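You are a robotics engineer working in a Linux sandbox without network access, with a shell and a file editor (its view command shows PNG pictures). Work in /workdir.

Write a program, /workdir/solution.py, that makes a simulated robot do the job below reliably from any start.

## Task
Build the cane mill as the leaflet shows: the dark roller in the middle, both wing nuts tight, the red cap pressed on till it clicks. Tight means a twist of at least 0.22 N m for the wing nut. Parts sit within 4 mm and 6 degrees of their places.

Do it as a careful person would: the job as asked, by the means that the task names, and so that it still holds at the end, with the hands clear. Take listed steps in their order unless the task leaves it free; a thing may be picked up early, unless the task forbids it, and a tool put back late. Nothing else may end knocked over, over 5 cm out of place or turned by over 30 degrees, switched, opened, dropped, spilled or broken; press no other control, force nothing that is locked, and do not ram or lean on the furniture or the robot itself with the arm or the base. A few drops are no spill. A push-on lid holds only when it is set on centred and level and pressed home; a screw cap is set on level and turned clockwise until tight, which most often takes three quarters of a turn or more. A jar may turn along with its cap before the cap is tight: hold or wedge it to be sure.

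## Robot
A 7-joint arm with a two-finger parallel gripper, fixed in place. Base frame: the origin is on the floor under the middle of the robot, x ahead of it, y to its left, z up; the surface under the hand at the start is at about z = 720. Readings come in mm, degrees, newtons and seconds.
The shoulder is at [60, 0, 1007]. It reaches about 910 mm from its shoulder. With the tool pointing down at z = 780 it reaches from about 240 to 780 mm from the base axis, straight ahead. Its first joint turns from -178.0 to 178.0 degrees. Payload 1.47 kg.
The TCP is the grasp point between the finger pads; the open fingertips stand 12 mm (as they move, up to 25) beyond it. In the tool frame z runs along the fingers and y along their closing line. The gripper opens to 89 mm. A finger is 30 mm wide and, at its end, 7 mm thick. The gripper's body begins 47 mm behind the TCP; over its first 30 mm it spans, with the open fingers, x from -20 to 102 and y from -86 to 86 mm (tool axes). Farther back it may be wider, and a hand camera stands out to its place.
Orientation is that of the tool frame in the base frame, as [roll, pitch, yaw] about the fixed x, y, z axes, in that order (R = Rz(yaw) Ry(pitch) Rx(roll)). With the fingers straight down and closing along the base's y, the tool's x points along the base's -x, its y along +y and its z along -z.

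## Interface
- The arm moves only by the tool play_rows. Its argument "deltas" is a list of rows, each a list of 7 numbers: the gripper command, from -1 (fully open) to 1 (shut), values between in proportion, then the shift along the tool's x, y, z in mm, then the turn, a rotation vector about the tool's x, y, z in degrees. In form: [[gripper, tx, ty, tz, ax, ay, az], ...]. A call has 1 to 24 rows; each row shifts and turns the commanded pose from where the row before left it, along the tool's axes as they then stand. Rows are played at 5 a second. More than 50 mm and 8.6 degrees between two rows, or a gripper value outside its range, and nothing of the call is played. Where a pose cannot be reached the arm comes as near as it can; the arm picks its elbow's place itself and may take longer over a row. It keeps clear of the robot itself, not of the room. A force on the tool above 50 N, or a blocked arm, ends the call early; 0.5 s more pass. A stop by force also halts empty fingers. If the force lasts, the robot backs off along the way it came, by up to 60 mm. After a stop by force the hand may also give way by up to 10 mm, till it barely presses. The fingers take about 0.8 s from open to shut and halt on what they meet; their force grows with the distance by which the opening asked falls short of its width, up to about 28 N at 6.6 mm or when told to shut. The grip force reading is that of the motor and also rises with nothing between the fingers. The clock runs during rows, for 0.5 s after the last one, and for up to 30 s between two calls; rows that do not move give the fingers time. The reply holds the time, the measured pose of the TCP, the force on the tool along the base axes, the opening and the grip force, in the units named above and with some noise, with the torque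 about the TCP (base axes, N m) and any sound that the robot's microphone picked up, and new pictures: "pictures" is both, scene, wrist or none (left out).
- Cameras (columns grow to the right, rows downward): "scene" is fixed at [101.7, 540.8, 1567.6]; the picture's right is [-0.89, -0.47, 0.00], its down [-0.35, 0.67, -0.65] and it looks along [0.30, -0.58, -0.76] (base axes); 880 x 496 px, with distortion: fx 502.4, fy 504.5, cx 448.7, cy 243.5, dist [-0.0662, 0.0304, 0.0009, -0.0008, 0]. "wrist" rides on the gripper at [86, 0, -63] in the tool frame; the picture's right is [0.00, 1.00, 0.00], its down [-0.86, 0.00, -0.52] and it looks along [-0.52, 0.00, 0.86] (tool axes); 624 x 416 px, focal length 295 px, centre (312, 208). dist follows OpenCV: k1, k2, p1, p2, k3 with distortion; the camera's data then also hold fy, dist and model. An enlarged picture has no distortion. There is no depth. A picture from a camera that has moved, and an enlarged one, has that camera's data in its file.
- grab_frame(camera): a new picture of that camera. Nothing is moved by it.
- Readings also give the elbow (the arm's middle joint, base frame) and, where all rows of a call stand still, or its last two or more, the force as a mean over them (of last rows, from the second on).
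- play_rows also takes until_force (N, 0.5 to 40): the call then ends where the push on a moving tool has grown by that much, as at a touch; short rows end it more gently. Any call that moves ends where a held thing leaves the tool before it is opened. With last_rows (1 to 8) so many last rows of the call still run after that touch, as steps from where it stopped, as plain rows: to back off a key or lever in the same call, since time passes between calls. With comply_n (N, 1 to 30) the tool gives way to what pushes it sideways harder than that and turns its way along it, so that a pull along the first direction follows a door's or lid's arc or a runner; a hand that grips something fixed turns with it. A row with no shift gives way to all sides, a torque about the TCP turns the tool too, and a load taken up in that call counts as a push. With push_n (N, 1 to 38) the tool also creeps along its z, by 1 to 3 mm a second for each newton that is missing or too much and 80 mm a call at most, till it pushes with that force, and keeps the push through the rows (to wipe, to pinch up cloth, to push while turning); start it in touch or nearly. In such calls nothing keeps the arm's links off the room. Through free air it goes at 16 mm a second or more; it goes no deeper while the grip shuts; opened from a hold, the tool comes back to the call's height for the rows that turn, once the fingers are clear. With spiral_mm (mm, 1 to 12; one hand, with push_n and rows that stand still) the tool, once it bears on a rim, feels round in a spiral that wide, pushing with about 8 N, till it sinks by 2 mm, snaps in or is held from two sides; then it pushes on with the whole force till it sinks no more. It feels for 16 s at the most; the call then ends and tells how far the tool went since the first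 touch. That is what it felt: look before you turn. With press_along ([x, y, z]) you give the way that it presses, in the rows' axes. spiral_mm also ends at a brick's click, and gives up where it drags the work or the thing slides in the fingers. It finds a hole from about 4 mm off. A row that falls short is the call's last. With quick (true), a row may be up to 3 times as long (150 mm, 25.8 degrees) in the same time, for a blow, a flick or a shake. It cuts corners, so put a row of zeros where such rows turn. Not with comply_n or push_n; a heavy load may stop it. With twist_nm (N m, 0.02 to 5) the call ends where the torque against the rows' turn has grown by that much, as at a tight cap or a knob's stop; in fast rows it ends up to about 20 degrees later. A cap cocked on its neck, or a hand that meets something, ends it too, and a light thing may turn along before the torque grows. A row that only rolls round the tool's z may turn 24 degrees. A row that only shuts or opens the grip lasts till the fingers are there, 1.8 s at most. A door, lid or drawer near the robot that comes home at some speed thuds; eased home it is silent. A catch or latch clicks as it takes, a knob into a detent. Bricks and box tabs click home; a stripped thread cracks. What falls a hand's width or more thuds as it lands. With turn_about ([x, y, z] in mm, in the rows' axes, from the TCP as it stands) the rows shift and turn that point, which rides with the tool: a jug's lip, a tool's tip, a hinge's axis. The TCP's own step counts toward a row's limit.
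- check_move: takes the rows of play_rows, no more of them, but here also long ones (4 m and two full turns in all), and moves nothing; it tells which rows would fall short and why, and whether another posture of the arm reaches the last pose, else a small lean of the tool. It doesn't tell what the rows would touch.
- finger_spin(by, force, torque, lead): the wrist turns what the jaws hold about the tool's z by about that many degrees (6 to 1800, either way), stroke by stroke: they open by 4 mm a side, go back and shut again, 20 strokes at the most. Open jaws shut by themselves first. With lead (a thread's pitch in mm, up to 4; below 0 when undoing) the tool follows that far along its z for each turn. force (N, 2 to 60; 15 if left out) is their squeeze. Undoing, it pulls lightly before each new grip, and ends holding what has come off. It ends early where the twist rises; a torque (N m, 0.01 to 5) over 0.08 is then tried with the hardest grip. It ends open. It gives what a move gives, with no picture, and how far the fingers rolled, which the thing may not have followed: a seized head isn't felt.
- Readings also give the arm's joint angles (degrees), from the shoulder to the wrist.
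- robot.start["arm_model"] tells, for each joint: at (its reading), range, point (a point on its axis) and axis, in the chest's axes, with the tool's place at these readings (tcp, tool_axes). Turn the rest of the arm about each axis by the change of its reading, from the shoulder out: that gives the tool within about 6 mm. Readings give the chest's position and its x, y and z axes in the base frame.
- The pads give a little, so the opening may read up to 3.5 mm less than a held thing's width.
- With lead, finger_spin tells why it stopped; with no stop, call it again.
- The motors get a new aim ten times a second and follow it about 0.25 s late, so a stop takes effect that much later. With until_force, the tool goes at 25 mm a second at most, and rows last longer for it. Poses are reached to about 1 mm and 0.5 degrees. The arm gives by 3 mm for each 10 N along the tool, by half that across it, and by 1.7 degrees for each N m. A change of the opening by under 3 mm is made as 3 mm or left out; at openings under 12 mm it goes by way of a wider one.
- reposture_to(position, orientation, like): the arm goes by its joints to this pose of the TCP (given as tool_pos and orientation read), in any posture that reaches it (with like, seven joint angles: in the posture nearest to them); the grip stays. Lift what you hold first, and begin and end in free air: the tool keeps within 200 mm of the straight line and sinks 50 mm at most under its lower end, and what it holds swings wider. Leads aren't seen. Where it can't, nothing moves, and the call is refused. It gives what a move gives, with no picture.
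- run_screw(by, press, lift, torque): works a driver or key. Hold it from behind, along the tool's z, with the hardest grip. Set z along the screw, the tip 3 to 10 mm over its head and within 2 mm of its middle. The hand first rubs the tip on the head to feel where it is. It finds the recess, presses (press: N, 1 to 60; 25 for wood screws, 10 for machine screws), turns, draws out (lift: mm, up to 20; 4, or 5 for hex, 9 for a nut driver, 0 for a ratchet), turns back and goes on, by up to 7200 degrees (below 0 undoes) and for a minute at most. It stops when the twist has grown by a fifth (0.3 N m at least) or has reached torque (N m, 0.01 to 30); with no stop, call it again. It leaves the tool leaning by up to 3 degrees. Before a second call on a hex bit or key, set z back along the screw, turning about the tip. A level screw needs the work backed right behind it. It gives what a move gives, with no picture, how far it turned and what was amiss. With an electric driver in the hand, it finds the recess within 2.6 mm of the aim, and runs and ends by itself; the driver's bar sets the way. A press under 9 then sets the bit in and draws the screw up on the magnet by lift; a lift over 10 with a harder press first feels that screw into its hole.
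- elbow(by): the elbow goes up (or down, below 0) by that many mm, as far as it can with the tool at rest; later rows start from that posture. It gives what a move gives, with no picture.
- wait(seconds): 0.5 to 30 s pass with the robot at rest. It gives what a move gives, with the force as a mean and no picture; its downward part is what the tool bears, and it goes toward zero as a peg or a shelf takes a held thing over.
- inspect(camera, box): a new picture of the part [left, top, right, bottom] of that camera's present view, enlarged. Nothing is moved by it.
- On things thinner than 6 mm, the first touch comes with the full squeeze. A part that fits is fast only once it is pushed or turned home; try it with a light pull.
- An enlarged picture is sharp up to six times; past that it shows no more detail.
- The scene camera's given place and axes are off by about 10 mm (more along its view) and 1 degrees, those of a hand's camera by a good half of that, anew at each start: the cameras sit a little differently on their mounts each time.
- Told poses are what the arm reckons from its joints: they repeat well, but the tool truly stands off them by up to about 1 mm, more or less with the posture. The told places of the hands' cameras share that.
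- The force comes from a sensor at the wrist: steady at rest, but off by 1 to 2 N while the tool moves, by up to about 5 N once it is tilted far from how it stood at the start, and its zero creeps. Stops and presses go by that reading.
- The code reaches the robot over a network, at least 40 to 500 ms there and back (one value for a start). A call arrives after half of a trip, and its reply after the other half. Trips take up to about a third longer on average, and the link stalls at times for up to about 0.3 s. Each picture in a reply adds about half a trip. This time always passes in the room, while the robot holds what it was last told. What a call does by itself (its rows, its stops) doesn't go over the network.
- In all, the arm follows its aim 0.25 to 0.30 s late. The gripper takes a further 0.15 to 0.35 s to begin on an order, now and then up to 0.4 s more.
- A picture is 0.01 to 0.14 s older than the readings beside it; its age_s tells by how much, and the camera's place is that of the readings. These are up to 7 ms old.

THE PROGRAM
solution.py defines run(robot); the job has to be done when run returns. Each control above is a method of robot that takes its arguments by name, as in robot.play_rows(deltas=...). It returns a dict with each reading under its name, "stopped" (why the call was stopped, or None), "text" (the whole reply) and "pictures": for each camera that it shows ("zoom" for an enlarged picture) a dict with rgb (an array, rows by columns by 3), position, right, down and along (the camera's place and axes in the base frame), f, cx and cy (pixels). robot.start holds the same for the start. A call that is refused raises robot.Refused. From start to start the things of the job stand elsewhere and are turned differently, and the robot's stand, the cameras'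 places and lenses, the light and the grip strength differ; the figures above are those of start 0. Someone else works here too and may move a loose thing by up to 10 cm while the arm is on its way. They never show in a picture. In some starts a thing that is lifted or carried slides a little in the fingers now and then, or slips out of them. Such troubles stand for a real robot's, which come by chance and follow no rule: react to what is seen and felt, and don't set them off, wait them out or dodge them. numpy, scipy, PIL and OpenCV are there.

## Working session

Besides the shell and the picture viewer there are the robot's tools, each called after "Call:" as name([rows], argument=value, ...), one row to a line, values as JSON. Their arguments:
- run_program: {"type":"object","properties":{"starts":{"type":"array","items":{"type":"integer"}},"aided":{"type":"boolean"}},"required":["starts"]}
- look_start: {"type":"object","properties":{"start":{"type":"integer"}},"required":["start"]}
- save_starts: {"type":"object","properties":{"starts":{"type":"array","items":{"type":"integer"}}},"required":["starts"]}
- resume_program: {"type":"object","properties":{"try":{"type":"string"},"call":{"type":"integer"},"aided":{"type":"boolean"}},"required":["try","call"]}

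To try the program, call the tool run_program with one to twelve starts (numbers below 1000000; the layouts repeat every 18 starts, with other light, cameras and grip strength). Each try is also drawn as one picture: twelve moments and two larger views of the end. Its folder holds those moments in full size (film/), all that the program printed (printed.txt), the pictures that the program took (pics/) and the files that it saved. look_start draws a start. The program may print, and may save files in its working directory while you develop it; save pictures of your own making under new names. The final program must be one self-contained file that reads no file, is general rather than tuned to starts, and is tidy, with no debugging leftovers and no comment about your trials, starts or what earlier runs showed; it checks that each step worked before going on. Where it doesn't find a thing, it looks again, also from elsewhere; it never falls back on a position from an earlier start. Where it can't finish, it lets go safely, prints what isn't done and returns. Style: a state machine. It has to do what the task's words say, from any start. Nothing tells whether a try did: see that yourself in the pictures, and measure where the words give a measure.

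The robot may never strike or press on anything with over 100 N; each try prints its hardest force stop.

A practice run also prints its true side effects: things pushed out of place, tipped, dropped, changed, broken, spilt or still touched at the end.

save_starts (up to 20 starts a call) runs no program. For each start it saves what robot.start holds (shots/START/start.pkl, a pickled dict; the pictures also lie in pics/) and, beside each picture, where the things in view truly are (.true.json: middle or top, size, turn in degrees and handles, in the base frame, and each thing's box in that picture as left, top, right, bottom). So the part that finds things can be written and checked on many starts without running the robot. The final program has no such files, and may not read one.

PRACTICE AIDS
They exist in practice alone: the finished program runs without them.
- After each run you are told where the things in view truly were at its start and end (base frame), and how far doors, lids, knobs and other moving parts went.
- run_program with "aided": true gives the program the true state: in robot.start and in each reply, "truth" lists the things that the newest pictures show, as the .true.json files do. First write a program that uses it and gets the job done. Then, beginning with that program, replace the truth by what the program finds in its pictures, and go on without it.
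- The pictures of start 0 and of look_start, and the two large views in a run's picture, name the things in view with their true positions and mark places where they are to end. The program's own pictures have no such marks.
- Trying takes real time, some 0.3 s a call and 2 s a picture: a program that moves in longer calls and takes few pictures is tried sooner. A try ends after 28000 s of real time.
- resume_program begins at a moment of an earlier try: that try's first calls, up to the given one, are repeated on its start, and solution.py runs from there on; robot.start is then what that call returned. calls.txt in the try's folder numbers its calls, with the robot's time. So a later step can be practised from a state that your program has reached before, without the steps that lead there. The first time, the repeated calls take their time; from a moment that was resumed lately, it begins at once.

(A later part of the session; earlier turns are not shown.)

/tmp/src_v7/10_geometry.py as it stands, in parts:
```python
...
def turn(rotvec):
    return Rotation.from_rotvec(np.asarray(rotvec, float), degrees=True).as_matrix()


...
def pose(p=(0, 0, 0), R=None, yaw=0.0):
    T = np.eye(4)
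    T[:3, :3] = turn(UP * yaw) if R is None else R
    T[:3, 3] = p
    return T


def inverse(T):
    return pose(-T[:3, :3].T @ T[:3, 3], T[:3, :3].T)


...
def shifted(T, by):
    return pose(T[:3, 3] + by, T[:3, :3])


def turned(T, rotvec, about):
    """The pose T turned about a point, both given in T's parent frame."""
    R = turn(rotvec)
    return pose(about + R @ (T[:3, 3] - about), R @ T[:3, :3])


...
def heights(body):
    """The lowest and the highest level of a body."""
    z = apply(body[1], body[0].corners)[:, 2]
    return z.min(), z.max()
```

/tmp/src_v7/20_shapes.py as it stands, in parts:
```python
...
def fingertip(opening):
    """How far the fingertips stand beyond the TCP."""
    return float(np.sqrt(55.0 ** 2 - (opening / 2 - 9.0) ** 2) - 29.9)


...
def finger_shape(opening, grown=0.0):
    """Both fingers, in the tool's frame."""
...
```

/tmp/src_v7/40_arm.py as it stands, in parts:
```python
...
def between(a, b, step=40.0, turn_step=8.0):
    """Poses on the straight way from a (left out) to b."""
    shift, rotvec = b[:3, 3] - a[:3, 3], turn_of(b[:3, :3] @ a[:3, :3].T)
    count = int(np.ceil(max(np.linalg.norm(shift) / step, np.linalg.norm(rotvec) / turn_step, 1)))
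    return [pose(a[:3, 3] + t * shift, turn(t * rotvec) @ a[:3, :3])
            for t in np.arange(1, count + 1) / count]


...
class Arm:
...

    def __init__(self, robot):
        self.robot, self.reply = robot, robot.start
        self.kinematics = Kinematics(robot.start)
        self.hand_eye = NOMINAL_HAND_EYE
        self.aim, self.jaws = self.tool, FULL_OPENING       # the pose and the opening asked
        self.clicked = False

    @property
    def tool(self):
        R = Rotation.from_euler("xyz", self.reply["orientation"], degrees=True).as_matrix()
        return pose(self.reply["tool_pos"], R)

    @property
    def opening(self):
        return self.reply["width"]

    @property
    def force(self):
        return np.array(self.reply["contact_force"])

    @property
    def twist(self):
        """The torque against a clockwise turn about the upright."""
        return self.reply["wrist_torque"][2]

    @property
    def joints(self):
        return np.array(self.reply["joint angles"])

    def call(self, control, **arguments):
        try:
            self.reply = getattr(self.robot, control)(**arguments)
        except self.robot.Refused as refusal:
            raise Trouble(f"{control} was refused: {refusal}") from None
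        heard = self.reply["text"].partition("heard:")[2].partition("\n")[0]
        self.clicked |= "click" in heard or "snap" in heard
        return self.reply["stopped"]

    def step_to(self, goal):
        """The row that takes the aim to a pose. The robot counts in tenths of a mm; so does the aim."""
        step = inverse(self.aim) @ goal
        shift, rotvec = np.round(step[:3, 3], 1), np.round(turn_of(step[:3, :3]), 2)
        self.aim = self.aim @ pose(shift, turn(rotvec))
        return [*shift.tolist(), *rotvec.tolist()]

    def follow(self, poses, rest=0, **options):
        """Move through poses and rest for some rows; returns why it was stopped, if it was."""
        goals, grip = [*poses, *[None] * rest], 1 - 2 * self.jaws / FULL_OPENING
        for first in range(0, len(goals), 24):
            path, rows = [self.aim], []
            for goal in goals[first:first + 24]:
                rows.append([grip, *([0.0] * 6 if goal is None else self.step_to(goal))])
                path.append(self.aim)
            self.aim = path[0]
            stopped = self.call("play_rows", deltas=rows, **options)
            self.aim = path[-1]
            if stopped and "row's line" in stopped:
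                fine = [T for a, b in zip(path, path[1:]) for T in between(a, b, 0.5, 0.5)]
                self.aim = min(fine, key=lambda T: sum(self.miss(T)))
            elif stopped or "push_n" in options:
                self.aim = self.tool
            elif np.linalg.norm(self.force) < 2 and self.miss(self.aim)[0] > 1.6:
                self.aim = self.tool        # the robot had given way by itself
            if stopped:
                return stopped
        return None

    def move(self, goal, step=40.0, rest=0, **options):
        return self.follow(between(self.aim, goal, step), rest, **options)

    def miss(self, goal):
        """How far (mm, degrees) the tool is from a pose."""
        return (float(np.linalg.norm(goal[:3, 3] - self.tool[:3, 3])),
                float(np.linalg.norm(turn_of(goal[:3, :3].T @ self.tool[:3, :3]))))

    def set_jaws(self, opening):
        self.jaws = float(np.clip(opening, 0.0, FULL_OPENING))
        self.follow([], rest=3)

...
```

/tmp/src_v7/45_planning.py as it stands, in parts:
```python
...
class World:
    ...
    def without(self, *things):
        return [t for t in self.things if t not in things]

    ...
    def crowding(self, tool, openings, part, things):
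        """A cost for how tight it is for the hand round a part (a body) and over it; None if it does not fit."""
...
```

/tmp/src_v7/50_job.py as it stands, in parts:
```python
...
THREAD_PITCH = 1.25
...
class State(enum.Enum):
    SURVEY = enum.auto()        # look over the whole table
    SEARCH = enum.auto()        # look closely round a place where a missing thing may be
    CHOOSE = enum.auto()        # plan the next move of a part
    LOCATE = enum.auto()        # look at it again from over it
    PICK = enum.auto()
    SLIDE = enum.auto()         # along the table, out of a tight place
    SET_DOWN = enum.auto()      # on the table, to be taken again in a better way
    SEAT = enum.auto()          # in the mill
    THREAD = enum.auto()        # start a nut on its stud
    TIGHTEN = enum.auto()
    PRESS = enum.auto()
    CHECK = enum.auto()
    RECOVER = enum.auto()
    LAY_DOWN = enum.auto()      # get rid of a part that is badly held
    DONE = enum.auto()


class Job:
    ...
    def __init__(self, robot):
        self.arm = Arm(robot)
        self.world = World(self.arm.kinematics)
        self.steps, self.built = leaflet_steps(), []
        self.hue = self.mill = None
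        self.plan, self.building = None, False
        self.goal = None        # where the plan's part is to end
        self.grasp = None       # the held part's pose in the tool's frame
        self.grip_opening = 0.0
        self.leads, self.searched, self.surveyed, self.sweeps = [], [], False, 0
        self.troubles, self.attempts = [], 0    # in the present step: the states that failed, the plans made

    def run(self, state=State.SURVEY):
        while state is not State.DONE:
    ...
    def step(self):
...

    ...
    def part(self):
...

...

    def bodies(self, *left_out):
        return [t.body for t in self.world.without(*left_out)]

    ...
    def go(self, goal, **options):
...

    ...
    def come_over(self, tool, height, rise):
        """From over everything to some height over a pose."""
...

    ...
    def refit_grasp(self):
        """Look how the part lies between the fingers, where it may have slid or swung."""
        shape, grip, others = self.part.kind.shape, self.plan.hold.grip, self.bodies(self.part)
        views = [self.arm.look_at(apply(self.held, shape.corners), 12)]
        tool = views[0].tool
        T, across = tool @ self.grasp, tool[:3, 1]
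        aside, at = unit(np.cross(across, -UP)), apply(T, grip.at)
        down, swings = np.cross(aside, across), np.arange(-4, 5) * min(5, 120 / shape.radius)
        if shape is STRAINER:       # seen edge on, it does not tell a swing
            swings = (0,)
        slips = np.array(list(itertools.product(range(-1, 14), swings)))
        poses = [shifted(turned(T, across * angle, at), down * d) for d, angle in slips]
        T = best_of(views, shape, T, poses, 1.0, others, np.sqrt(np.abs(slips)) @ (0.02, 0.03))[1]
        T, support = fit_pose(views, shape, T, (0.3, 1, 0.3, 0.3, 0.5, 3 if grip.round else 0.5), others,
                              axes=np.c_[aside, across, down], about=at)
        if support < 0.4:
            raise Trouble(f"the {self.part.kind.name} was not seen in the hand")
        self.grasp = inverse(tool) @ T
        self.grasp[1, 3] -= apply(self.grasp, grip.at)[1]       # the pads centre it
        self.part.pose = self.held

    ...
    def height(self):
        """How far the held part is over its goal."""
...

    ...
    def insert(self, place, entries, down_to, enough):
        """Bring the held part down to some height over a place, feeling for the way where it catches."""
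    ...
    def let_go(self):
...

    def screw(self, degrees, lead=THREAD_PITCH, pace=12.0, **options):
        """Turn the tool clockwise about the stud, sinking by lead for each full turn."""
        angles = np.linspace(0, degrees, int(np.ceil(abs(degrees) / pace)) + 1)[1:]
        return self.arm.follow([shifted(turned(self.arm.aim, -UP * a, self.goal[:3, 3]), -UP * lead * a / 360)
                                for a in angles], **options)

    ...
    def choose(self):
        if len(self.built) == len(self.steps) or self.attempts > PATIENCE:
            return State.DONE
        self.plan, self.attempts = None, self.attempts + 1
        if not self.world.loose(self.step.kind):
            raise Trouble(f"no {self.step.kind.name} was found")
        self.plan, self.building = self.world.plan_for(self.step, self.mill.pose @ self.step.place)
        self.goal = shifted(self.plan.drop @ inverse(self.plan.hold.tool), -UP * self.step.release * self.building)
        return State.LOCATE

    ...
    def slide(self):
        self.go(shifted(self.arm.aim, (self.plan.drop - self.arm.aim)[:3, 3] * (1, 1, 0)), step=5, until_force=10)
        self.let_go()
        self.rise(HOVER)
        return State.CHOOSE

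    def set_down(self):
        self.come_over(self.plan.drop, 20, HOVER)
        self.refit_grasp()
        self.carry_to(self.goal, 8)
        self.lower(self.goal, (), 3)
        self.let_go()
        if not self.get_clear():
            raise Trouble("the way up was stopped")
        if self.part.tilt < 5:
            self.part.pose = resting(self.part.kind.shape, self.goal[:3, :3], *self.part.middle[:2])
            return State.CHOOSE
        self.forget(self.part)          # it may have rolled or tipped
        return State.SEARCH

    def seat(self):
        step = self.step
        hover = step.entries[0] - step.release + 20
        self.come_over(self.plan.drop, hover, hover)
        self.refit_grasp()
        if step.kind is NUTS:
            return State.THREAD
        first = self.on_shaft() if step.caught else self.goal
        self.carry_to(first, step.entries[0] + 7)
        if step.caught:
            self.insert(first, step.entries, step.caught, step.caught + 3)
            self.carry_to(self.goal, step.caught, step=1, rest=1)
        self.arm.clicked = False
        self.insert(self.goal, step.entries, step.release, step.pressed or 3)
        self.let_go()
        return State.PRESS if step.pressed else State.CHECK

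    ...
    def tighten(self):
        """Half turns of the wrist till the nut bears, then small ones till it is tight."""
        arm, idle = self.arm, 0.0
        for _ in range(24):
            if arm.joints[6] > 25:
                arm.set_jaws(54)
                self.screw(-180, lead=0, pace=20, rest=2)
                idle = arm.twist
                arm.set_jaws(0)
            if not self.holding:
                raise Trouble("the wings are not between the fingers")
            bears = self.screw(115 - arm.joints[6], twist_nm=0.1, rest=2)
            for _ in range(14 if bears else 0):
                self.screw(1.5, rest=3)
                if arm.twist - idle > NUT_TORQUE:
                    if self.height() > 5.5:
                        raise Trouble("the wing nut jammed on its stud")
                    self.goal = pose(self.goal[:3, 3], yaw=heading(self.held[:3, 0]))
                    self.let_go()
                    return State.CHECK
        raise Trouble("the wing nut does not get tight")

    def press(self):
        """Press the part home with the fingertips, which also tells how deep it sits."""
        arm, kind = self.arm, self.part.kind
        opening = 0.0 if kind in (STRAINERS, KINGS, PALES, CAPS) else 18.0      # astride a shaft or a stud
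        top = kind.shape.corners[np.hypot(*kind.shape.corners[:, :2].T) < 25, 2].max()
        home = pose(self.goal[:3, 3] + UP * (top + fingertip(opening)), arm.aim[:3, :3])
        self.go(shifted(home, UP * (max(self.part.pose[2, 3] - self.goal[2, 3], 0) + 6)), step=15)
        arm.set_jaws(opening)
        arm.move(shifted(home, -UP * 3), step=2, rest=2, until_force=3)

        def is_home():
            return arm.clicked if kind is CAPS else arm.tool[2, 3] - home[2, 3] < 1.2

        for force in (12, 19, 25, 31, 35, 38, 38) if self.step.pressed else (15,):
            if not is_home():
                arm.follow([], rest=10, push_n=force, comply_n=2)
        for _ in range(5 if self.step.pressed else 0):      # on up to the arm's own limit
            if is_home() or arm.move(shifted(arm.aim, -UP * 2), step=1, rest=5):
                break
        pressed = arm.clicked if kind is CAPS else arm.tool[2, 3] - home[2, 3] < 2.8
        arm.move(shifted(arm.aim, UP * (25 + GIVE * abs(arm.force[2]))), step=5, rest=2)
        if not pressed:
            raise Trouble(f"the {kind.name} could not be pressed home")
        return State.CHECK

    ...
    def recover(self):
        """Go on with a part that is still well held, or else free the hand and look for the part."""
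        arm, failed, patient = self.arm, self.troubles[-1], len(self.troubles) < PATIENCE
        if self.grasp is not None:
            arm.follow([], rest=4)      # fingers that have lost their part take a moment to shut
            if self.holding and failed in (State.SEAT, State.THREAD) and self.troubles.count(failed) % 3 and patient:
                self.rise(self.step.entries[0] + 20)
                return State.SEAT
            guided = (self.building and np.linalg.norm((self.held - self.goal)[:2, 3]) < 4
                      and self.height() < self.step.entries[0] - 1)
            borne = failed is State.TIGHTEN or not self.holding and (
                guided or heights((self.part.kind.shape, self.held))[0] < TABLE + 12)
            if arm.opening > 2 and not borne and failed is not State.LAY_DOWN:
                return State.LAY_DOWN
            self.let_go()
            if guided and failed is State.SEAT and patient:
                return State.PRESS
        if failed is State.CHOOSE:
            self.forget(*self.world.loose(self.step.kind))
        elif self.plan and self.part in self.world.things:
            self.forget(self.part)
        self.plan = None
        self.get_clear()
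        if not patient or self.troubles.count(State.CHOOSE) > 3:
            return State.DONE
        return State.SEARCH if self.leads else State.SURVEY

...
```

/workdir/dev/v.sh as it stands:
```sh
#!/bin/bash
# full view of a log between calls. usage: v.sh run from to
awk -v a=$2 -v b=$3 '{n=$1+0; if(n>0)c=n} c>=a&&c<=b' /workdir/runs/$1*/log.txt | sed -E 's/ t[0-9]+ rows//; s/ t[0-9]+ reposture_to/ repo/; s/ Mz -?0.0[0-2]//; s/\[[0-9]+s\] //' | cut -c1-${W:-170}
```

```bash
cd /workdir/dev; W=175 ./v.sh 029_start72 484 528 | cut -c1-175; W=175 ./v.sh 029_start72 551 590 | grep -vE "review|repo" | head -50
```

```text
  484 10r z-123 -> at [431.7 270.3 998.2] e[0. -0.9 0.] F [-0.1 -0.6 -0.5] Mz 0.07 w 50.50 
484 SEARCH left wing nut
  485 3r z0 -> at [431.8 270.4 998.2] e[0.1 -0.8 0.] F [-0.2 -0.5 -0.4] Mz 0.07 w 88.80 
  486 repo -> at [332.7 349.5 994.1] F [0.1 -0.8 -0.2] Mz 0.08 w 88.80 
  489 repo -> at [493.7 314.6 994.1] F [-0.1 -0.2 -0.3] w 88.80 
  492 repo -> at [476.5 150.5 993.8] F [0. -0.3 0.] w 88.80 
  494 review rack0.89 moved []
  found [wing nut [435.8 272.7 732.1]@0 s0.81] missing [] leads []
494 CHOOSE left wing nut
  plan wing nut [435.8 272.7 732.1]@0 build=True g0 hc0.0 c0.3 lean 0/0 spin -82/3 to [579. 25.2 890.4]
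494 LOCATE left wing nut
  495 repo -> at [486.7 231.9 993.4] F [-0.3 -0.4 -0.4] w 88.80 
  497 review wing0.78 rack0.82 moved []
  498 repo -> at [435.8 272.6 997.7] F [0.1 -0.4 -0.5] w 88.80 
  499 7r z148 -> at [435.5 272.7 849.2] e[-0.3 -0. 0.] F [0.3 -0.1 -0.7] w 88.80 
  500 fit wing_nut s 0.69 d(tool) [0.3 0.1 -0.3] rot [-0.1 0.1 0.4]
  500 fit wing_nut s 0.79 d(tool) [0.4 -1.7 -0.8] rot [0.5 -0.3 0.7]
  500 fit wing_nut s 0.79 d(tool) [-1.6 2. 3.2] rot [0.3 -0.2 0.6]
  500 fit wing_nut s 0.45 d(tool) [-0.9 0.5 1.7] rot [-1.7 -1.4 0.3]
  500 fit wing_nut s 0.79 d(tool) [0. 0.1 -0.] rot [0. 0. 0.]
500 PICK left wing nut
  501 3r z0 -> at [435.5 272.7 849.3] e[-0.3 -0. 0.1] F [-0.1 -0.4 -0.2] w 20.80 
  502 1r z-1 -> at [436.4 273.1 850.5] e[-0. 0.1 0.] F [-0.2 -0.3 -0.4] w 20.80 
  503 13r z90 {uf: 8} -> at [436.3 272.7 760.5] e[-0.1 -0.2 0.] F [0.4 -0.3 -0.4] w 20.80 
  504 3r z0 -> at [436.3 272.6 760.4] e[-0.1 -0.3 -0.1] F [0. -0.4 -0.2] w 5.10 
  505 10r z-252 -> part [-143.1 354.2 253.9] yaw -62.0 tilt 1.0 e[0.2 0. 0.5] F [0. -0.3 -0.6] w 4.90 
505 SEAT left wing nut
  506 repo -> part [0.9 105.8 253.5] yaw -179.8 tilt 0.1 F [-0.3 -0.1 -0.6] w 4.90 
  507 6r z91 -> part [0. 105.9 162.3] yaw -179.7 tilt 0.0 e[-0.2 -0.1 -0.4] F [0.2 -0.3 -1.] w 4.90 
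  508 fit wing_nut s 0.78 d(tool) [-0.2 0.8 -1.3] rot [-0.3 0.1 -0.3]
508 THREAD left wing nut
  509 14r z0 -> part [-0.4 106. 163.6] yaw -22.4 tilt 0.4 e[-0.1 -0.3 -0.1] F [0. -0.6 -0.7] w 4.90 
  510 1r z14 -> part [0.6 106.1 149.8] yaw -22.4 tilt 0.1 e[0.6 0.1 0.1] F [-0.1 -0.3 -1.2] w 4.90 
  511 13r z22 {uf: 4} -> part [0.5 106.9 140.5] yaw -22.4 tilt 0.0 F [0.4 -0.4 -0.2] w 4.90 @6: touch
  512 3r z2 -> part [0.5 106.9 140.5] yaw -22.3 tilt 0.0 e[0.5 0.9 2.1] F [-0.3 1.4 3.] Mz -0.03 w 4.90 
  513 24r z1 {twist_nm: 0.12} -> part [1.2 106.8 140.] yaw 147.2 tilt 0.1 e[1. 0.9 2.3] F [1.5 1.3 2.5] Mz 0.06 w 5.10 
  514 12r z0 {twist_nm: 0.12} -> part [1. 106.7 139.7] yaw 67.5 tilt 0.3 e[0.8 0.8 2.2] F [1.2 1.4 3.2] Mz 0.05 w 4.90 
  515 7r z-6 -> part [0.9 106.7 139.7] yaw 67.5 tilt 0.3 e[0.8 0.8 -3.5] F [6.7 1.8 -6.8] Mz 0.04 w 4.90 
  516 3r z4 -> part [1. 106.7 139.7] yaw 67.5 tilt 0.3 e[0.9 0.8 0.] F [4. 1.6 -1.6] Mz 0.04 w 4.90 
516 TIGHTEN left wing nut
  517 3r z0 -> part [0.8 106.3 139.6] yaw 67.4 tilt 0.2 e[0.8 0.4 -0.1] F [0.4 0. -0.1] w 54.00 
  518 11r z0 -> part [0.3 106.4 140.2] yaw -112.3 tilt 0.0 e[0.2 0.4 0.5] F [0.1 -0.4 -0.6] w 54.00 
  519 3r z0 -> part [0.5 106.2 140.2] yaw -112.4 tilt 0.2 e[0.4 0.1 0.5] F [0.6 -0.5 -0.5] w 4.90 
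  520 17r z1 {twist_nm: 0.1} -> part [1.4 107.7 139.3] yaw 69.0 tilt 0.3 e[1.3 1.8 0.2] F [2.7 3.1 -0.1] Mz 0.03 w 5.10 
  521 3r z0 -> part [1.5 107.4 139.3] yaw 68.8 tilt 0.2 e[1.4 1.5 0.2] F [0.1 -0. -0.1] w 54.00 
  522 11r z0 -> part [-3.1 102.9 139.3] yaw -111.1 tilt 0.4 e[-1.6 -1.7 0.] F [-0.1 -0.2 -0.3] w 54.00 
  523 3r z0 -> part [-1.1 102.5 139.4] yaw -111.2 tilt 0.1 e[1.8 -0.4 0.1] F [2.5 -0.9 -0.4] w 4.90 
  524 18r z1 {twist_nm: 0.1} -> part [2.9 111.5 138.5] yaw 68.8 tilt 0.3 e[-0.2 2.3 -0.2] F [-1.4 2.4 -0.1] w 5.10 
  525 3r z0 -> part [3.7 109.3 138.5] yaw 68.9 tilt 0.5 e[0.5 -0. -0.2] F [-0.2 0.3 -0.3] w 54.30 
  526 11r z-0 -> part [-2.9 103.6 138.7] yaw -111.2 tilt 0.4 e[0.3 0.6 0.] F [0.2 -0.2 -0.1] w 54.30 
  527 3r z0 -> part [-1. 103. 138.8] yaw -111.3 tilt 0.2 e[2.1 0.1 0.1] F [2.6 -0.6 -0.3] w 4.90 
  528 17r z1 {twist_nm: 0.1} -> part [2.7 110.9 138.2] yaw 69.1 tilt 0.1 e[-0.3 1.8 0.1] F [-3. 1.2 0.4] Mz 0.03 w 5.10 
  found [wing nut [578.9 25.2 866.8]@0 s0.84] missing [] leads []
551 CHOOSE left wing nut
  plan wing nut [578.9 25.2 866.8]@0 build=True g0 hc0.0 c0.2 lean 0/0 spin -66/3 to [579. 25.2 890.4]
551 LOCATE left wing nut
  556 4r z14 -> at [579.1 25.3 984.1] e[0. -0. 0.2] F [0.1 -0.2 -0.6] w 88.80 
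  557 fit wing_nut s 0.80 d(tool) [0.3 -0.1 -0.2] rot [-0.2 -0. 0.3]
  557 fit wing_nut s 0.88 d(tool) [-0. 0.2 -0.] rot [-0. -0. -0.4]
557 PICK left wing nut
  558 3r z0 -> at [579. 25.3 984.1] e[-0.1 -0. 0.2] F [0. -0.2 -0.4] w 20.80 
  559 1r z-0 -> at [579. 25.3 984.1] e[-0.4 -0.1 0.] F [-0.1 -0.2 -0.3] w 20.80 
  560 13r z90 {uf: 8} -> at [579.3 25.2 894.5] e[-0.1 -0.2 0.4] F [0.3 -0.3 -0.3] w 20.80 
  561 3r z0 -> at [579.6 25.1 894.6] e[0.2 -0.3 0.5] F [0.9 -0.5 -0.3] w 4.90 
561 TIGHTEN left wing nut
  562 18r z1 {twist_nm: 0.1} -> part [1.6 107.5 134.3] yaw 67.8 tilt 0.8 e[1.5 1.6 0.4] F [2.4 4. -0.1] w 5.10 
  563 3r z0 -> part [0.7 107.6 134.2] yaw 67.6 tilt 0.7 e[0.7 1.6 0.3] F [0.1 0.2 -0.3] w 54.30 
  564 11r z-0 -> part [-1.8 102.5 133.9] yaw -112.2 tilt 1.1 e[-0.8 -1.9 -0.3] F [0.1 -0.1 -0.3] w 54.30 
  565 3r z0 -> part [-1.1 102.8 134.] yaw -112.3 tilt 1.1 e[0.7 0.3 0.1] F [0.8 -0.2 -0.3] w 4.90 
  566 17r z1 {twist_nm: 0.1} -> part [2.8 111. 133.4] yaw 67.9 tilt 1.1 e[1. 1.5 0.2] F [2. 3.1 -0.5] Mz 0.04 w 5.10 
  567 3r z0 -> part [2. 110. 133.2] yaw 68.0 tilt 1.0 e[0.3 0.6 -0.] F [0.3 0.5 -0.3] w 54.00 
  568 11r z-0 -> part [-1.3 103.1 133.8] yaw -112.0 tilt 1.0 e[0.4 0.5 0.5] F [0. -0. -0.2] w 54.00 
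  569 3r z0 -> part [-0.9 102.9 133.8] yaw -112.1 tilt 1.0 e[0.8 0.3 0.5] F [1.1 -0.4 -0.2] w 4.90 
  570 17r z1 {twist_nm: 0.1} -> part [2.8 110.6 133.1] yaw 68.6 tilt 1.1 e[1. 1.1 0.5] F [2.8 3.1 -0.1] Mz 0.05 w 5.10 
  571 3r z0 -> part [2.5 110.1 132.8] yaw 68.4 tilt 1.1 e[0.8 0.6 0.2] F [0.1 0.2 -0.2] w 53.70 
  572 11r z-0 -> part [-1.3 103. 132.3] yaw -111.6 tilt 0.9 e[0.2 0.3 -0.3] F [0.1 -0.2 -0.5] w 53.70 
  573 3r z0 -> part [-0.9 102.8 132.3] yaw -111.6 tilt 0.9 e[0.6 0.1 -0.3] F [0.9 -0.2 -0.4] w 4.90 
  574 17r z1 {twist_nm: 0.1} -> part [2.9 111. 131.9] yaw 68.5 tilt 1.1 e[1.2 1.6 -0.1] F [1.6 3.1 -0.4] Mz 0.05 w 5.10 
  575 3r z0 -> part [2.5 109.8 132.] yaw 68.5 tilt 1.1 e[0.9 0.4 0.] F [0.3 0.6 -0.3] w 54.00 
  576 11r z-0 -> part [-1.8 102.8 132.3] yaw -111.1 tilt 1.0 e[-0.2 0.3 0.3] F [0.1 -0.2 -0.4] w 54.00 
  577 3r z0 -> part [-1. 102.6 132.6] yaw -111.2 tilt 0.9 e[0.5 -0. 0.6] F [0.2 -0.2 -0.4] w 4.90 
  578 18r z1 {twist_nm: 0.1} -> part [2.9 111.2 131.6] yaw 68.5 tilt 0.9 e[1.4 1.6 0.3] F [1.7 2.7 -0.2] Mz 0.04 w 5.10 
  579 3r z0 -> part [1.7 109.2 131.9] yaw 68.8 tilt 1.3 e[0. -0.4 0.6] F [0.7 0.8 -0.5] w 53.70 
  580 11r z-0 -> part [-1.5 102.6 131.6] yaw -111.2 tilt 1.0 e[0.1 0.2 0.3] F [-0. -0.2 -0.1] w 53.70 
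  581 3r z0 -> part [-1.1 102.5 131.5] yaw -111.3 tilt 1.0 e[0.5 0.1 0.2] F [1. -0.5 -0.4] w 4.90 
  582 17r z1 {twist_nm: 0.1} -> part [-3.7 108.4 131.4] yaw 168.2 tilt 1.2 F [-2.2 1.1 0.7] Mz -0.14 w 5.10 @8: the torque grew by the amount asked
  583 4r z0 -> part [-3.7 108.5 131.4] yaw 167.4 tilt 1.2 e[-0. 0. -0.] F [-0.2 0.3 0.4] Mz 0.20 w 5.10 
  584 4r z0 -> part [-3.6 108.5 131.4] yaw 165.9 tilt 1.1 e[0.1 0. -0.] F [0.1 0.1 0.5] Mz 0.24 w 5.10 
  585 4r z0 -> part [-3.5 108.6 131.5] yaw 164.5 tilt 1.1 e[0. 0. 0.1] F [0.5 -0.1 0.3] Mz 0.26 w 5.10 
  586 4r z0 -> part [-3.5 108.7 131.5] yaw 163.0 tilt 1.1 e[0. 0. 0.1] F [0.4 0.1 0.2] Mz 0.30 w 5.10 
  587 4r z0 -> part [-3.5 108.8 131.5] yaw 161.5 tilt 1.1 e[-0. 0. 0.1] F [0.3 0. 0.5] Mz 0.32 w 5.10 
  588 3r z0 -> at [575.7 27.4 891.1] e[-0. 0. 0.1] F [0.1 -0. -0.3] w 11.90 
588 CHECK left wing nut
  589 7r z-107 -> at [575.8 27. 997.7] e[0. -0.4 -0.2] F [0.1 0. -0.5] w 11.90 
```

```bash
cd /workdir/dev; cat ed.py; python - <<'E'
import sys; sys.path.insert(0,'.')
from ed import *
J='src/50_job.py'
s=open(J).read()
def rep(a,b,cnt=1):
    global s
    assert s.count(a)==cnt,(a,s.count(a)); s=s.replace(a,b)
rep('''    TIGHTEN = enum.auto()
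''','''    TIGHTEN = enum.auto()
    TWIST = enum.auto()         # ease a bush that binds into its seat
''')
rep('''        self.troubles, self.attempts = [], 0    # in the present step: the states that failed, the plans made
''','''        self.troubles, self.attempts = [], 0    # in the present step: the states that failed, the plans made
        self.twists = 0
''')
rep('''    def bodies(self, *left_out):
''','''    @property
    def overlap(self):
        """How far the held part could slide down before it leaves the fingers."""
        tips = heights((finger_shape(self.plan.hold.grip.width), self.arm.tool))[0]
        return float(np.clip(heights((self.part.kind.shape, self.held))[1] - tips, 13, 32))

    def bodies(self, *left_out):
''')
rep("itertools.product(range(-1, 14), swings)","itertools.product(np.arange(-1, self.overlap), swings)")
rep('''    def screw(self, degrees, lead=THREAD_PITCH, pace=12.0, **options):''','''    def screw(self, degrees, lead=THREAD_PITCH, pace=12.0, **options):''')
rep("self.screw(-180, lead=0, pace=20, rest=2)","self.screw(-180, lead=0, rest=2)")
rep("        self.plan, self.attempts = None, self.attempts + 1\n","        self.plan, self.attempts, self.twists = None, self.attempts + 1, 0\n")
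rep("        self.come_over(self.plan.drop, 20, HOVER)\n","        self.come_over(self.plan.drop, self.overlap + 7, HOVER)\n")
rep("        hover = step.entries[0] - step.release + 20\n","        hover = step.entries[0] - step.release + self.overlap + 7\n")
rep('''        self.let_go()
        return State.PRESS if step.pressed else State.CHECK
''','''        binds = step.kind is BUSHES and self.height() > step.release + 1
        self.let_go()
        return State.TWIST if binds else State.PRESS if step.pressed else State.CHECK
''')
rep('''    def press(self):
''','''    def twist(self):
        """Take the bush by the top of its flange, and turn it under a light push till it slips home."""
        arm, bush, axis = self.arm, self.part, self.goal[:3, 3]
        width, others = BUSHES.grips[0].width, self.world.without(bush)
        self.twists += 1

        def over(place, angle=0.0):
            return pose((*axis[:2], place[2, 3] + 16 + fingertip(width)), turn(UP * angle) @ self.plan.drop[:3, :3])

        def has_room(angle):
            return self.world.crowding(over(self.goal, angle), (width, width + 7), (BUSH, self.goal), others) is not None

        self.go(shifted(over(bush.pose), UP * 11), step=15)
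        arm.set_jaws(width + 7)
        arm.move(over(bush.pose), step=3, rest=1, until_force=4)
        arm.set_jaws(0)
        self.grasp, self.grip_opening = inverse(arm.tool) @ bush.pose, arm.opening
        sides = [itertools.takewhile(has_room, angles) for angles in (range(-3, -40, -3), range(6, 40, 3))]
        for angle in itertools.chain((0, 3), *sides) if arm.opening > width - 5 else ():
            level = self.height()
            stopped = arm.follow(between(arm.aim, over(self.held, angle), turn_step=3), rest=2, push_n=5)
            if not stopped and self.height() < level - 1:
                arm.follow([], rest=6, push_n=5)
            if self.height() < 2.5 or stopped:
                break
        self.let_go()
        return State.PRESS

    def press(self):
''')
rep('''        for force in (12, 19, 25''','''        if kind is BUSHES and not is_home() and self.twists < 3:
            self.part.pose = shifted(self.goal, UP * (arm.tool[2, 3] - home[2, 3]))
            return State.TWIST
        for force in (12, 19, 25''')
rep("borne = failed is State.TIGHTEN or","borne = failed in (State.TIGHTEN, State.TWIST) or")
open(J,'w').write(s)
A='src/40_arm.py'; s=open(A).read()
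rep("self.miss(self.aim)[0] > 1.6:","self.miss(self.aim)[0] > 3:")
open(A,'w').write(s)
E
ls ../runs/029_start75/snap_* | head -4; ls ../runs/029_start77/snap_* | head -14 | tr '\n' ' '
```

```text
def sub(f,a,b,n=1):
    f='/workdir/dev/src/'+f if not f.startswith(('/','exp')) else f
    s=open(f).read(); assert a in s,(f,a); open(f,'w').write(s.replace(a,b) if n==0 else s.replace(a,b,n))
def between(f,start,end,new):
    """replace from the start marker up to (not including) the end marker"""
    f='/workdir/dev/src/'+f if not f.startswith(('/','exp')) else f
    s=open(f).read(); i=s.index(start); j=len(s) if end is None else s.index(end,i+1)
    open(f,'w').write(s[:i]+new+s[j:])
../runs/029_start75/snap_111.pkl
../runs/029_start75/snap_134.pkl
../runs/029_start75/snap_163.pkl
../runs/029_start75/snap_189.pkl
../runs/029_start77/snap_1018.pkl ../runs/029_start77/snap_1047.pkl ../runs/029_start77/snap_110.pkl ../runs/029_start77/snap_138.pkl ../runs/029_start77/snap_167.pkl ../runs/029_start77/snap_189.pkl ../runs/029_start77/snap_211.pkl ../runs/029_start77/snap_230.pkl ../runs/029_start77/snap_252.pkl ../runs/029_start77/snap_275.pkl ../runs/029_start77/snap_298.pkl ../runs/029_start77/snap_320.pkl ../runs/029_start77/snap_353.pkl ../runs/029_start77/snap_378.pkl 
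```

```bash
cd /workdir/dev; python - <<'E'
from ed import *
between('50_job.py',"        sides = [itertools.takewhile","        self.let_go()\n        return State.PRESS\n\n    def press",'''        sides = [itertools.takewhile(has_room, angles) for angles in (range(-3, -40, -3), range(6, 40, 3))]
        for last, angle in itertools.pairwise(itertools.chain((0, 0, 3), *sides)):
            level, turning = self.height(), turned(arm.aim, UP * (angle - last), arm.aim[:3, 3])
            if (level < 2.5 or arm.opening < width - 5
                    or arm.follow(between(arm.aim, turning, turn_step=3), rest=2, push_n=5)):
                break
            if self.height() < level - 1:
                arm.follow([], rest=6, push_n=5)
''')
E
python --version; python dbuild.py 4 ../runs/029_start77/snap_110.pkl; grep -n "REFUSED" ../runs/029_start77/log.txt | head -2
```

```text
Python 3.13.15
2303 lines
656:561 reposture_to REFUSED it found no way there; nothing moved
```

Call:
resume_program(try="029_start77", call=110)

```text
start 77: the program ran to its end; ended at 301 s after 79 calls; force stops 0; side effects: none; picture: runs/036_start77/film.png
truly, at the start (base frame, mm): pale roller middle [657.0, 435.0, 786.0], turned 15.0 degrees; brass bush middle [686.0, 278.0, 731.0], turned 100.0 degrees; brass bush middle [315.0, 106.0, 731.0], turned -146.0 degrees; brass bush middle [334.0, -47.0, 731.0], turned -148.0 degrees; black pillar middle [302.0, -384.0, 757.0], turned 137.0 degrees; brass bush middle [406.0, 309.0, 731.0], turned 52.0 degrees; brass bush middle [319.0, 241.0, 731.0], turned 127.0 degrees; brass bush middle [341.0, 340.0, 731.0], turned -163.0 degrees; dark king roller middle [654.0, -45.0, 798.0], turned 148.0 degrees;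 red head beam middle [513.0, -420.0, 726.0], turned -178.0 degrees; yellow gear middle [415.0, -287.0, 731.0], turned 105.0 degrees; yellow gear middle [568.0, -323.0, 731.0], turned 92.0 degrees; black pillar middle [677.0, -243.0, 757.0], turned 118.0 degrees; yellow gear middle [507.0, -230.0, 731.0], turned 4.0 degrees; mill crank middle [315.0, -287.0, 751.0], turned 90.0 degrees; juice strainer middle [410.0, -90.0, 744.0], turned -106.0 degrees
truly, at the end (base frame, mm): pale roller middle [657.0, 435.0, 786.0], turned 15.0 degrees; brass bush middle [531.0, -82.0, 761.0], turned 2.0 degrees; brass bush middle [315.0, 106.0, 731.0], turned -146.0 degrees; brass bush middle [531.0, 21.0, 761.0], turned -90.0 degrees; black pillar middle [302.0, -384.0, 757.0], turned 137.0 degrees; brass bush middle [406.0, 309.0, 731.0], turned 52.0 degrees; brass bush middle [531.0, -30.0, 761.0], turned 97.0 degrees; brass bush middle [341.0, 340.0, 731.0], turned -163.0 degrees; dark king roller middle [654.0, -45.0, 798.0], turned 148.0 degrees; red head beam middle [513.0, -420.0, 726.0], turned -178.0 degrees; yellow gear middle [415.0, -287.0, 731.0], turned 105.0 degrees; yellow gear middle [568.0, -323.0, 731.0], turned 92.0 degrees; black pillar middle [677.0, -243.0, 757.0], turned 118.0 degrees; yellow gear middle [507.0, -230.0, 731.0], turned 4.0 degrees; mill crank middle [315.0, -287.0, 751.0], turned 90.0 degrees; juice strainer middle [481.0, -31.0, 765.0], turned 90.0 degrees
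built 4 calls 189 real 218s cpu 12s
```

```bash
cd /workdir/dev; W=150 ./v.sh 036 124 190 | grep -vE "review|repo|plan|CHOOSE|LOCATE|PICK" | sed 's/ stops so far.*//'
```

```text
  124 7r z158 -> part [0.6 50.6 68.] yaw -135.1 tilt 0.2 e[0.6 -0.2 0.5] F [0.4 -0.2 -1.1] w 31.50 
  125 fit bush s 0.91 d(tool) [0.2 0.4 -0.7] rot [-0. -0.5 0.4]
  126 1r z17 -> part [0.4 51.2 51.5] yaw -135.0 tilt 0.2 e[0.4 0.3 -0.3] F [-0.1 -0.4 0.] w 31.50 
  127 7r z11 {uf: 6} -> part [0.3 51. 40.5] yaw -135.0 tilt 0.2 e[0.3 0.1 0.1] F [-0.1 -0.2 0.3] w 31.50 
  128 3r z0 -> at [530.9 21.1 790.9] e[0.3 0.1 0.1] F [-0.1 -0.2 0.3] w 38.70 
128 PRESS left lower bush
  129 2r z-24 -> at [530.4 20.7 814.7] e[0.1 0.1 0.1] F [0. -0.3 0.2] w 38.70 
  130 3r z0 -> at [530.6 20.8 814.7] e[0.3 0.2 0.1] F [-0.1 -0.3 0.2] w 17.70 
  131 12r z19 {uf: 3} -> at [530.3 20.8 807.4] F [0.1 -0.3 0.3] w 17.70 @6: touch
131 TWIST left lower bush
  132 1r z-4 -> at [530.4 20.8 810.6] e[0.2 0.2 -0.4] F [0. -0.3 0.1] w 17.70 
  133 3r z0 -> at [530.5 20.8 810.6] e[0.3 0.2 -0.4] F [-0. -0.4 0.2] w 38.70 
  134 5r z11 {uf: 4} -> at [530.8 20.8 800.1] e[0.6 0.2 0.1] F [0. -0.3 0.3] w 38.70 
  135 3r z0 -> at [530.7 20.8 800.2] e[0.5 0.2 0.2] F [-0.3 -0.2 0.3] w 32.10 
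  136 3r z0 {push_n: 5} -> part [0.1 51. 39.2] yaw -135.0 tilt 0.0 F [-2.5 -0.2 5.] w 32.10 
  137 4r z0 {push_n: 5} -> part [0. 51.2 38.7] yaw -132.2 tilt 0.4 F [-2.2 -0.1 3.9] Mz -0.14 w 32.10 
  138 5r z0 {push_n: 5} -> part [0.3 51. 33.2] yaw -137.6 tilt 0.4 F [-0.2 -0.4 0.2] w 32.10 
  139 6r z0 {push_n: 5} -> part [0.1 51. 30.1] yaw -137.7 tilt 0.4 F [-1.9 -0.3 3.9] Mz -0.05 w 32.10 
  140 3r z0 -> at [530.5 20.6 791.] e[-0.1 0. 0.] F [-0.1 -0.3 0.2] w 39.30 
140 PRESS left lower bush
  141 1r z-14 -> at [530.2 20.6 802.4] e[-0. -0.1 -2.1] F [0. -0.4 0.2] w 39.30 
  142 3r z0 -> at [530.3 20.6 802.5] e[0.1 -0.1 -2.] F [-0. -0.3 0.1] w 18.00 
  143 7r z9 {uf: 3} -> at [530.8 20.4 798.3] F [0.1 -0.5 0.4] w 18.00 @5: touch
  144 8r z-25 -> at [529.7 20.5 823.7] e[-0.5 -0.1 0.3] F [-0.1 -0.3 0.2] w 18.00 
144 CHECK left lower bush
  145 7r z-146 -> at [530.4 20.7 969.5] e[0.2 0. 0.5] F [0. 0. 0.4] w 18.00 
  147 4r z0 -> at [490.2 65.4 968.6] e[0.3 0.3 -0.4] F [-0.1 0. 0.2] w 18.00 
  148 fit bush s 0.80 d(tool) [1. 0.3 -1.2] rot [-0.2 -1. -0.4]
  149 3r z0 -> at [490.3 65.4 968.7] e[0.4 0.3 -0.3] F [0. -0.3 0.1] w 88.80 
  154 9r z128 -> at [686.4 278.2 840.5] e[-0. 0.1 -0.4] F [0.2 0.1 -0.2] w 88.80 
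  155 fit bush s 0.79 d(tool) [-0.5 0.3 -0.3] rot [-0.1 0. 0.1]
  155 fit bush s 0.80 d(tool) [0.7 -0.3 0.4] rot [-0.3 -0.3 0.4]
  155 fit bush s 0.72 d(tool) [-3.8 -1.1 2.3] rot [0.3 1.8 -0.2]
  155 fit bush s 0.36 d(tool) [-3.1 -0.3 1.6] rot [-1.4 0.7 0.4]
  155 fit bush s 0.81 d(tool) [0. 0. -0.] rot [0. 0. 0.]
  156 3r z0 -> at [686.5 278.2 840.9] e[0.1 0.1 0.] F [-0.1 -0.4 0.1] w 47.70 
  157 1r z0 -> at [686.5 278.2 840.9] e[0.5 0.4 0.1] F [-0.1 -0.4 0.] w 47.70 
  158 13r z90 {uf: 8} -> at [686. 278.1 750.8] e[0. 0.4 0.] F [-0.1 -0.3 0.2] w 47.70 
  159 3r z0 -> at [686. 278.1 750.9] e[0. 0.4 0.1] F [-0.2 -0.3 0.2] w 29.10 
  160 11r z-225 -> part [77.7 273.2 225.] yaw -149.7 tilt 0.1 e[-0.2 -0.5 0.] F [-0.1 -0.7 -0.5] w 29.10 
160 SEAT right lower bush
  162 7r z156 -> part [0.3 -51.2 68.5] yaw 135.1 tilt 0.2 e[0.5 -0.2 -0.2] F [-0.1 -0.6 -0.8] w 29.10 
  163 fit bush s 0.92 d(tool) [0.4 -0.2 -1.1] rot [-0. -0.7 0.3]
  164 1r z18 -> part [-0.5 -50.8 51.8] yaw 134.8 tilt 0.3 e[-0.6 0.1 -0.1] F [-0.2 -0.4 -0.7] w 29.10 
  165 7r z11 {uf: 6} -> part [0.3 -51.1 43.1] yaw 134.8 tilt 0.3 F [-0.2 -0.4 0.2] w 29.10 @6: touch
  166 3r z0 -> at [530.7 -81.8 792.8] e[0.3 -0.2 -0.1] F [-0.2 -0.4 0.2] w 38.70 
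166 TWIST right lower bush
  167 2r z-22 -> at [530.3 -81.7 814.6] e[0.1 -0.3 -0.2] F [-0.3 -0.4 0.3] w 38.70 
  168 3r z0 -> at [530.3 -81.7 814.4] e[0.1 -0.3 -0.4] F [-0.2 -0.4 0.2] w 38.70 
  169 5r z11 {uf: 4} -> at [530.7 -81.6 803.6] e[0.5 -0.2 -0.2] F [-0.2 -0.4 0.2] w 38.70 
  170 3r z0 -> at [530.7 -81.6 803.6] e[0.5 -0.2 -0.2] F [-0.3 -0.4 0.2] w 29.70 
  171 3r z0 {push_n: 5} -> part [0.3 -51.1 43.1] yaw 134.8 tilt 0.3 F [-2.8 0.1 5.2] w 29.70 
  172 3r z0 {push_n: 5} -> part [0.1 -51.1 42.9] yaw 138.0 tilt 0.2 F [-2.4 0.2 4.1] Mz -0.06 w 29.70 
  173 5r z0 {push_n: 5} -> part [-0.1 -50.4 42.7] yaw 132.3 tilt 0.4 F [-3.6 1.1 5.] Mz 0.07 w 29.70 
  174 3r z0 {push_n: 5} -> part [-0.2 -50.3 42.5] yaw 129.5 tilt 0.5 F [-3.4 1. 4.8] Mz 0.07 w 29.70 
  175 3r z0 {push_n: 5} -> part [-0.1 -50.2 42.2] yaw 126.4 tilt 0.7 F [-2.8 0.9 4.5] Mz 0.03 w 29.70 
  176 4r z0 {push_n: 5} -> part [-0.1 -50.3 41.3] yaw 123.4 tilt 0.6 F [-3. 1. 4.3] Mz 0.04 w 29.70 
  177 4r z0 {push_n: 5} -> part [0. -50.3 40.7] yaw 120.2 tilt 0.4 F [-2.9 0.7 4.4] w 29.70 
  178 4r z0 {push_n: 5} -> part [0.2 -50.2 40.3] yaw 117.4 tilt 0.6 F [-1.7 -0.1 3.7] Mz 0.05 w 29.70 
  179 4r z0 {push_n: 5} -> part [0.1 -50.9 34.4] yaw 113.8 tilt 0.3 F [-0.3 -0.3 0.2] w 29.70 
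  180 6r z0 {push_n: 5} -> part [0.3 -51. 31.] yaw 113.8 tilt 0.3 F [-1.9 -0.1 3.8] w 29.70 
  181 3r z0 -> at [530.6 -81.7 791.5] e[-0.1 0. 0.] F [-0.2 -0.5 0.2] w 39.30 
181 PRESS right lower bush
  182 1r z-14 -> at [530.1 -81.6 803.3] e[-0.2 -0.2 -1.8] F [0.1 -0.8 0.] w 39.30 
  183 3r z0 -> at [529.9 -81.4 803.1] e[-0.4 -0. -2.] F [-0.1 -0.5 0.1] w 18.00 
  184 7r z10 {uf: 3} -> at [530.3 -81.3 798.3] F [-0.2 -0.4 0.2] w 18.00 @5: touch
  185 8r z-25 -> at [529.9 -81.4 823.] e[-0.3 0. -0.4] F [-0.2 -0.5 -0.1] w 18.00 
185 CHECK right lower bush
  186 7r z-146 -> at [529.8 -81.4 969.2] e[-0.4 -0. 0.] F [-0.1 -0.5 0.1] w 18.00 
  188 4r z0 -> at [475. -105.8 968.1] e[-0.2 -0.4 -0.7] F [-0.7 -0.3 -0.3] w 18.00 
  189 fit bush s 0.77 d(tool) [0.9 -0.7 -0.7] rot [1.1 0.3 -0.9]
```

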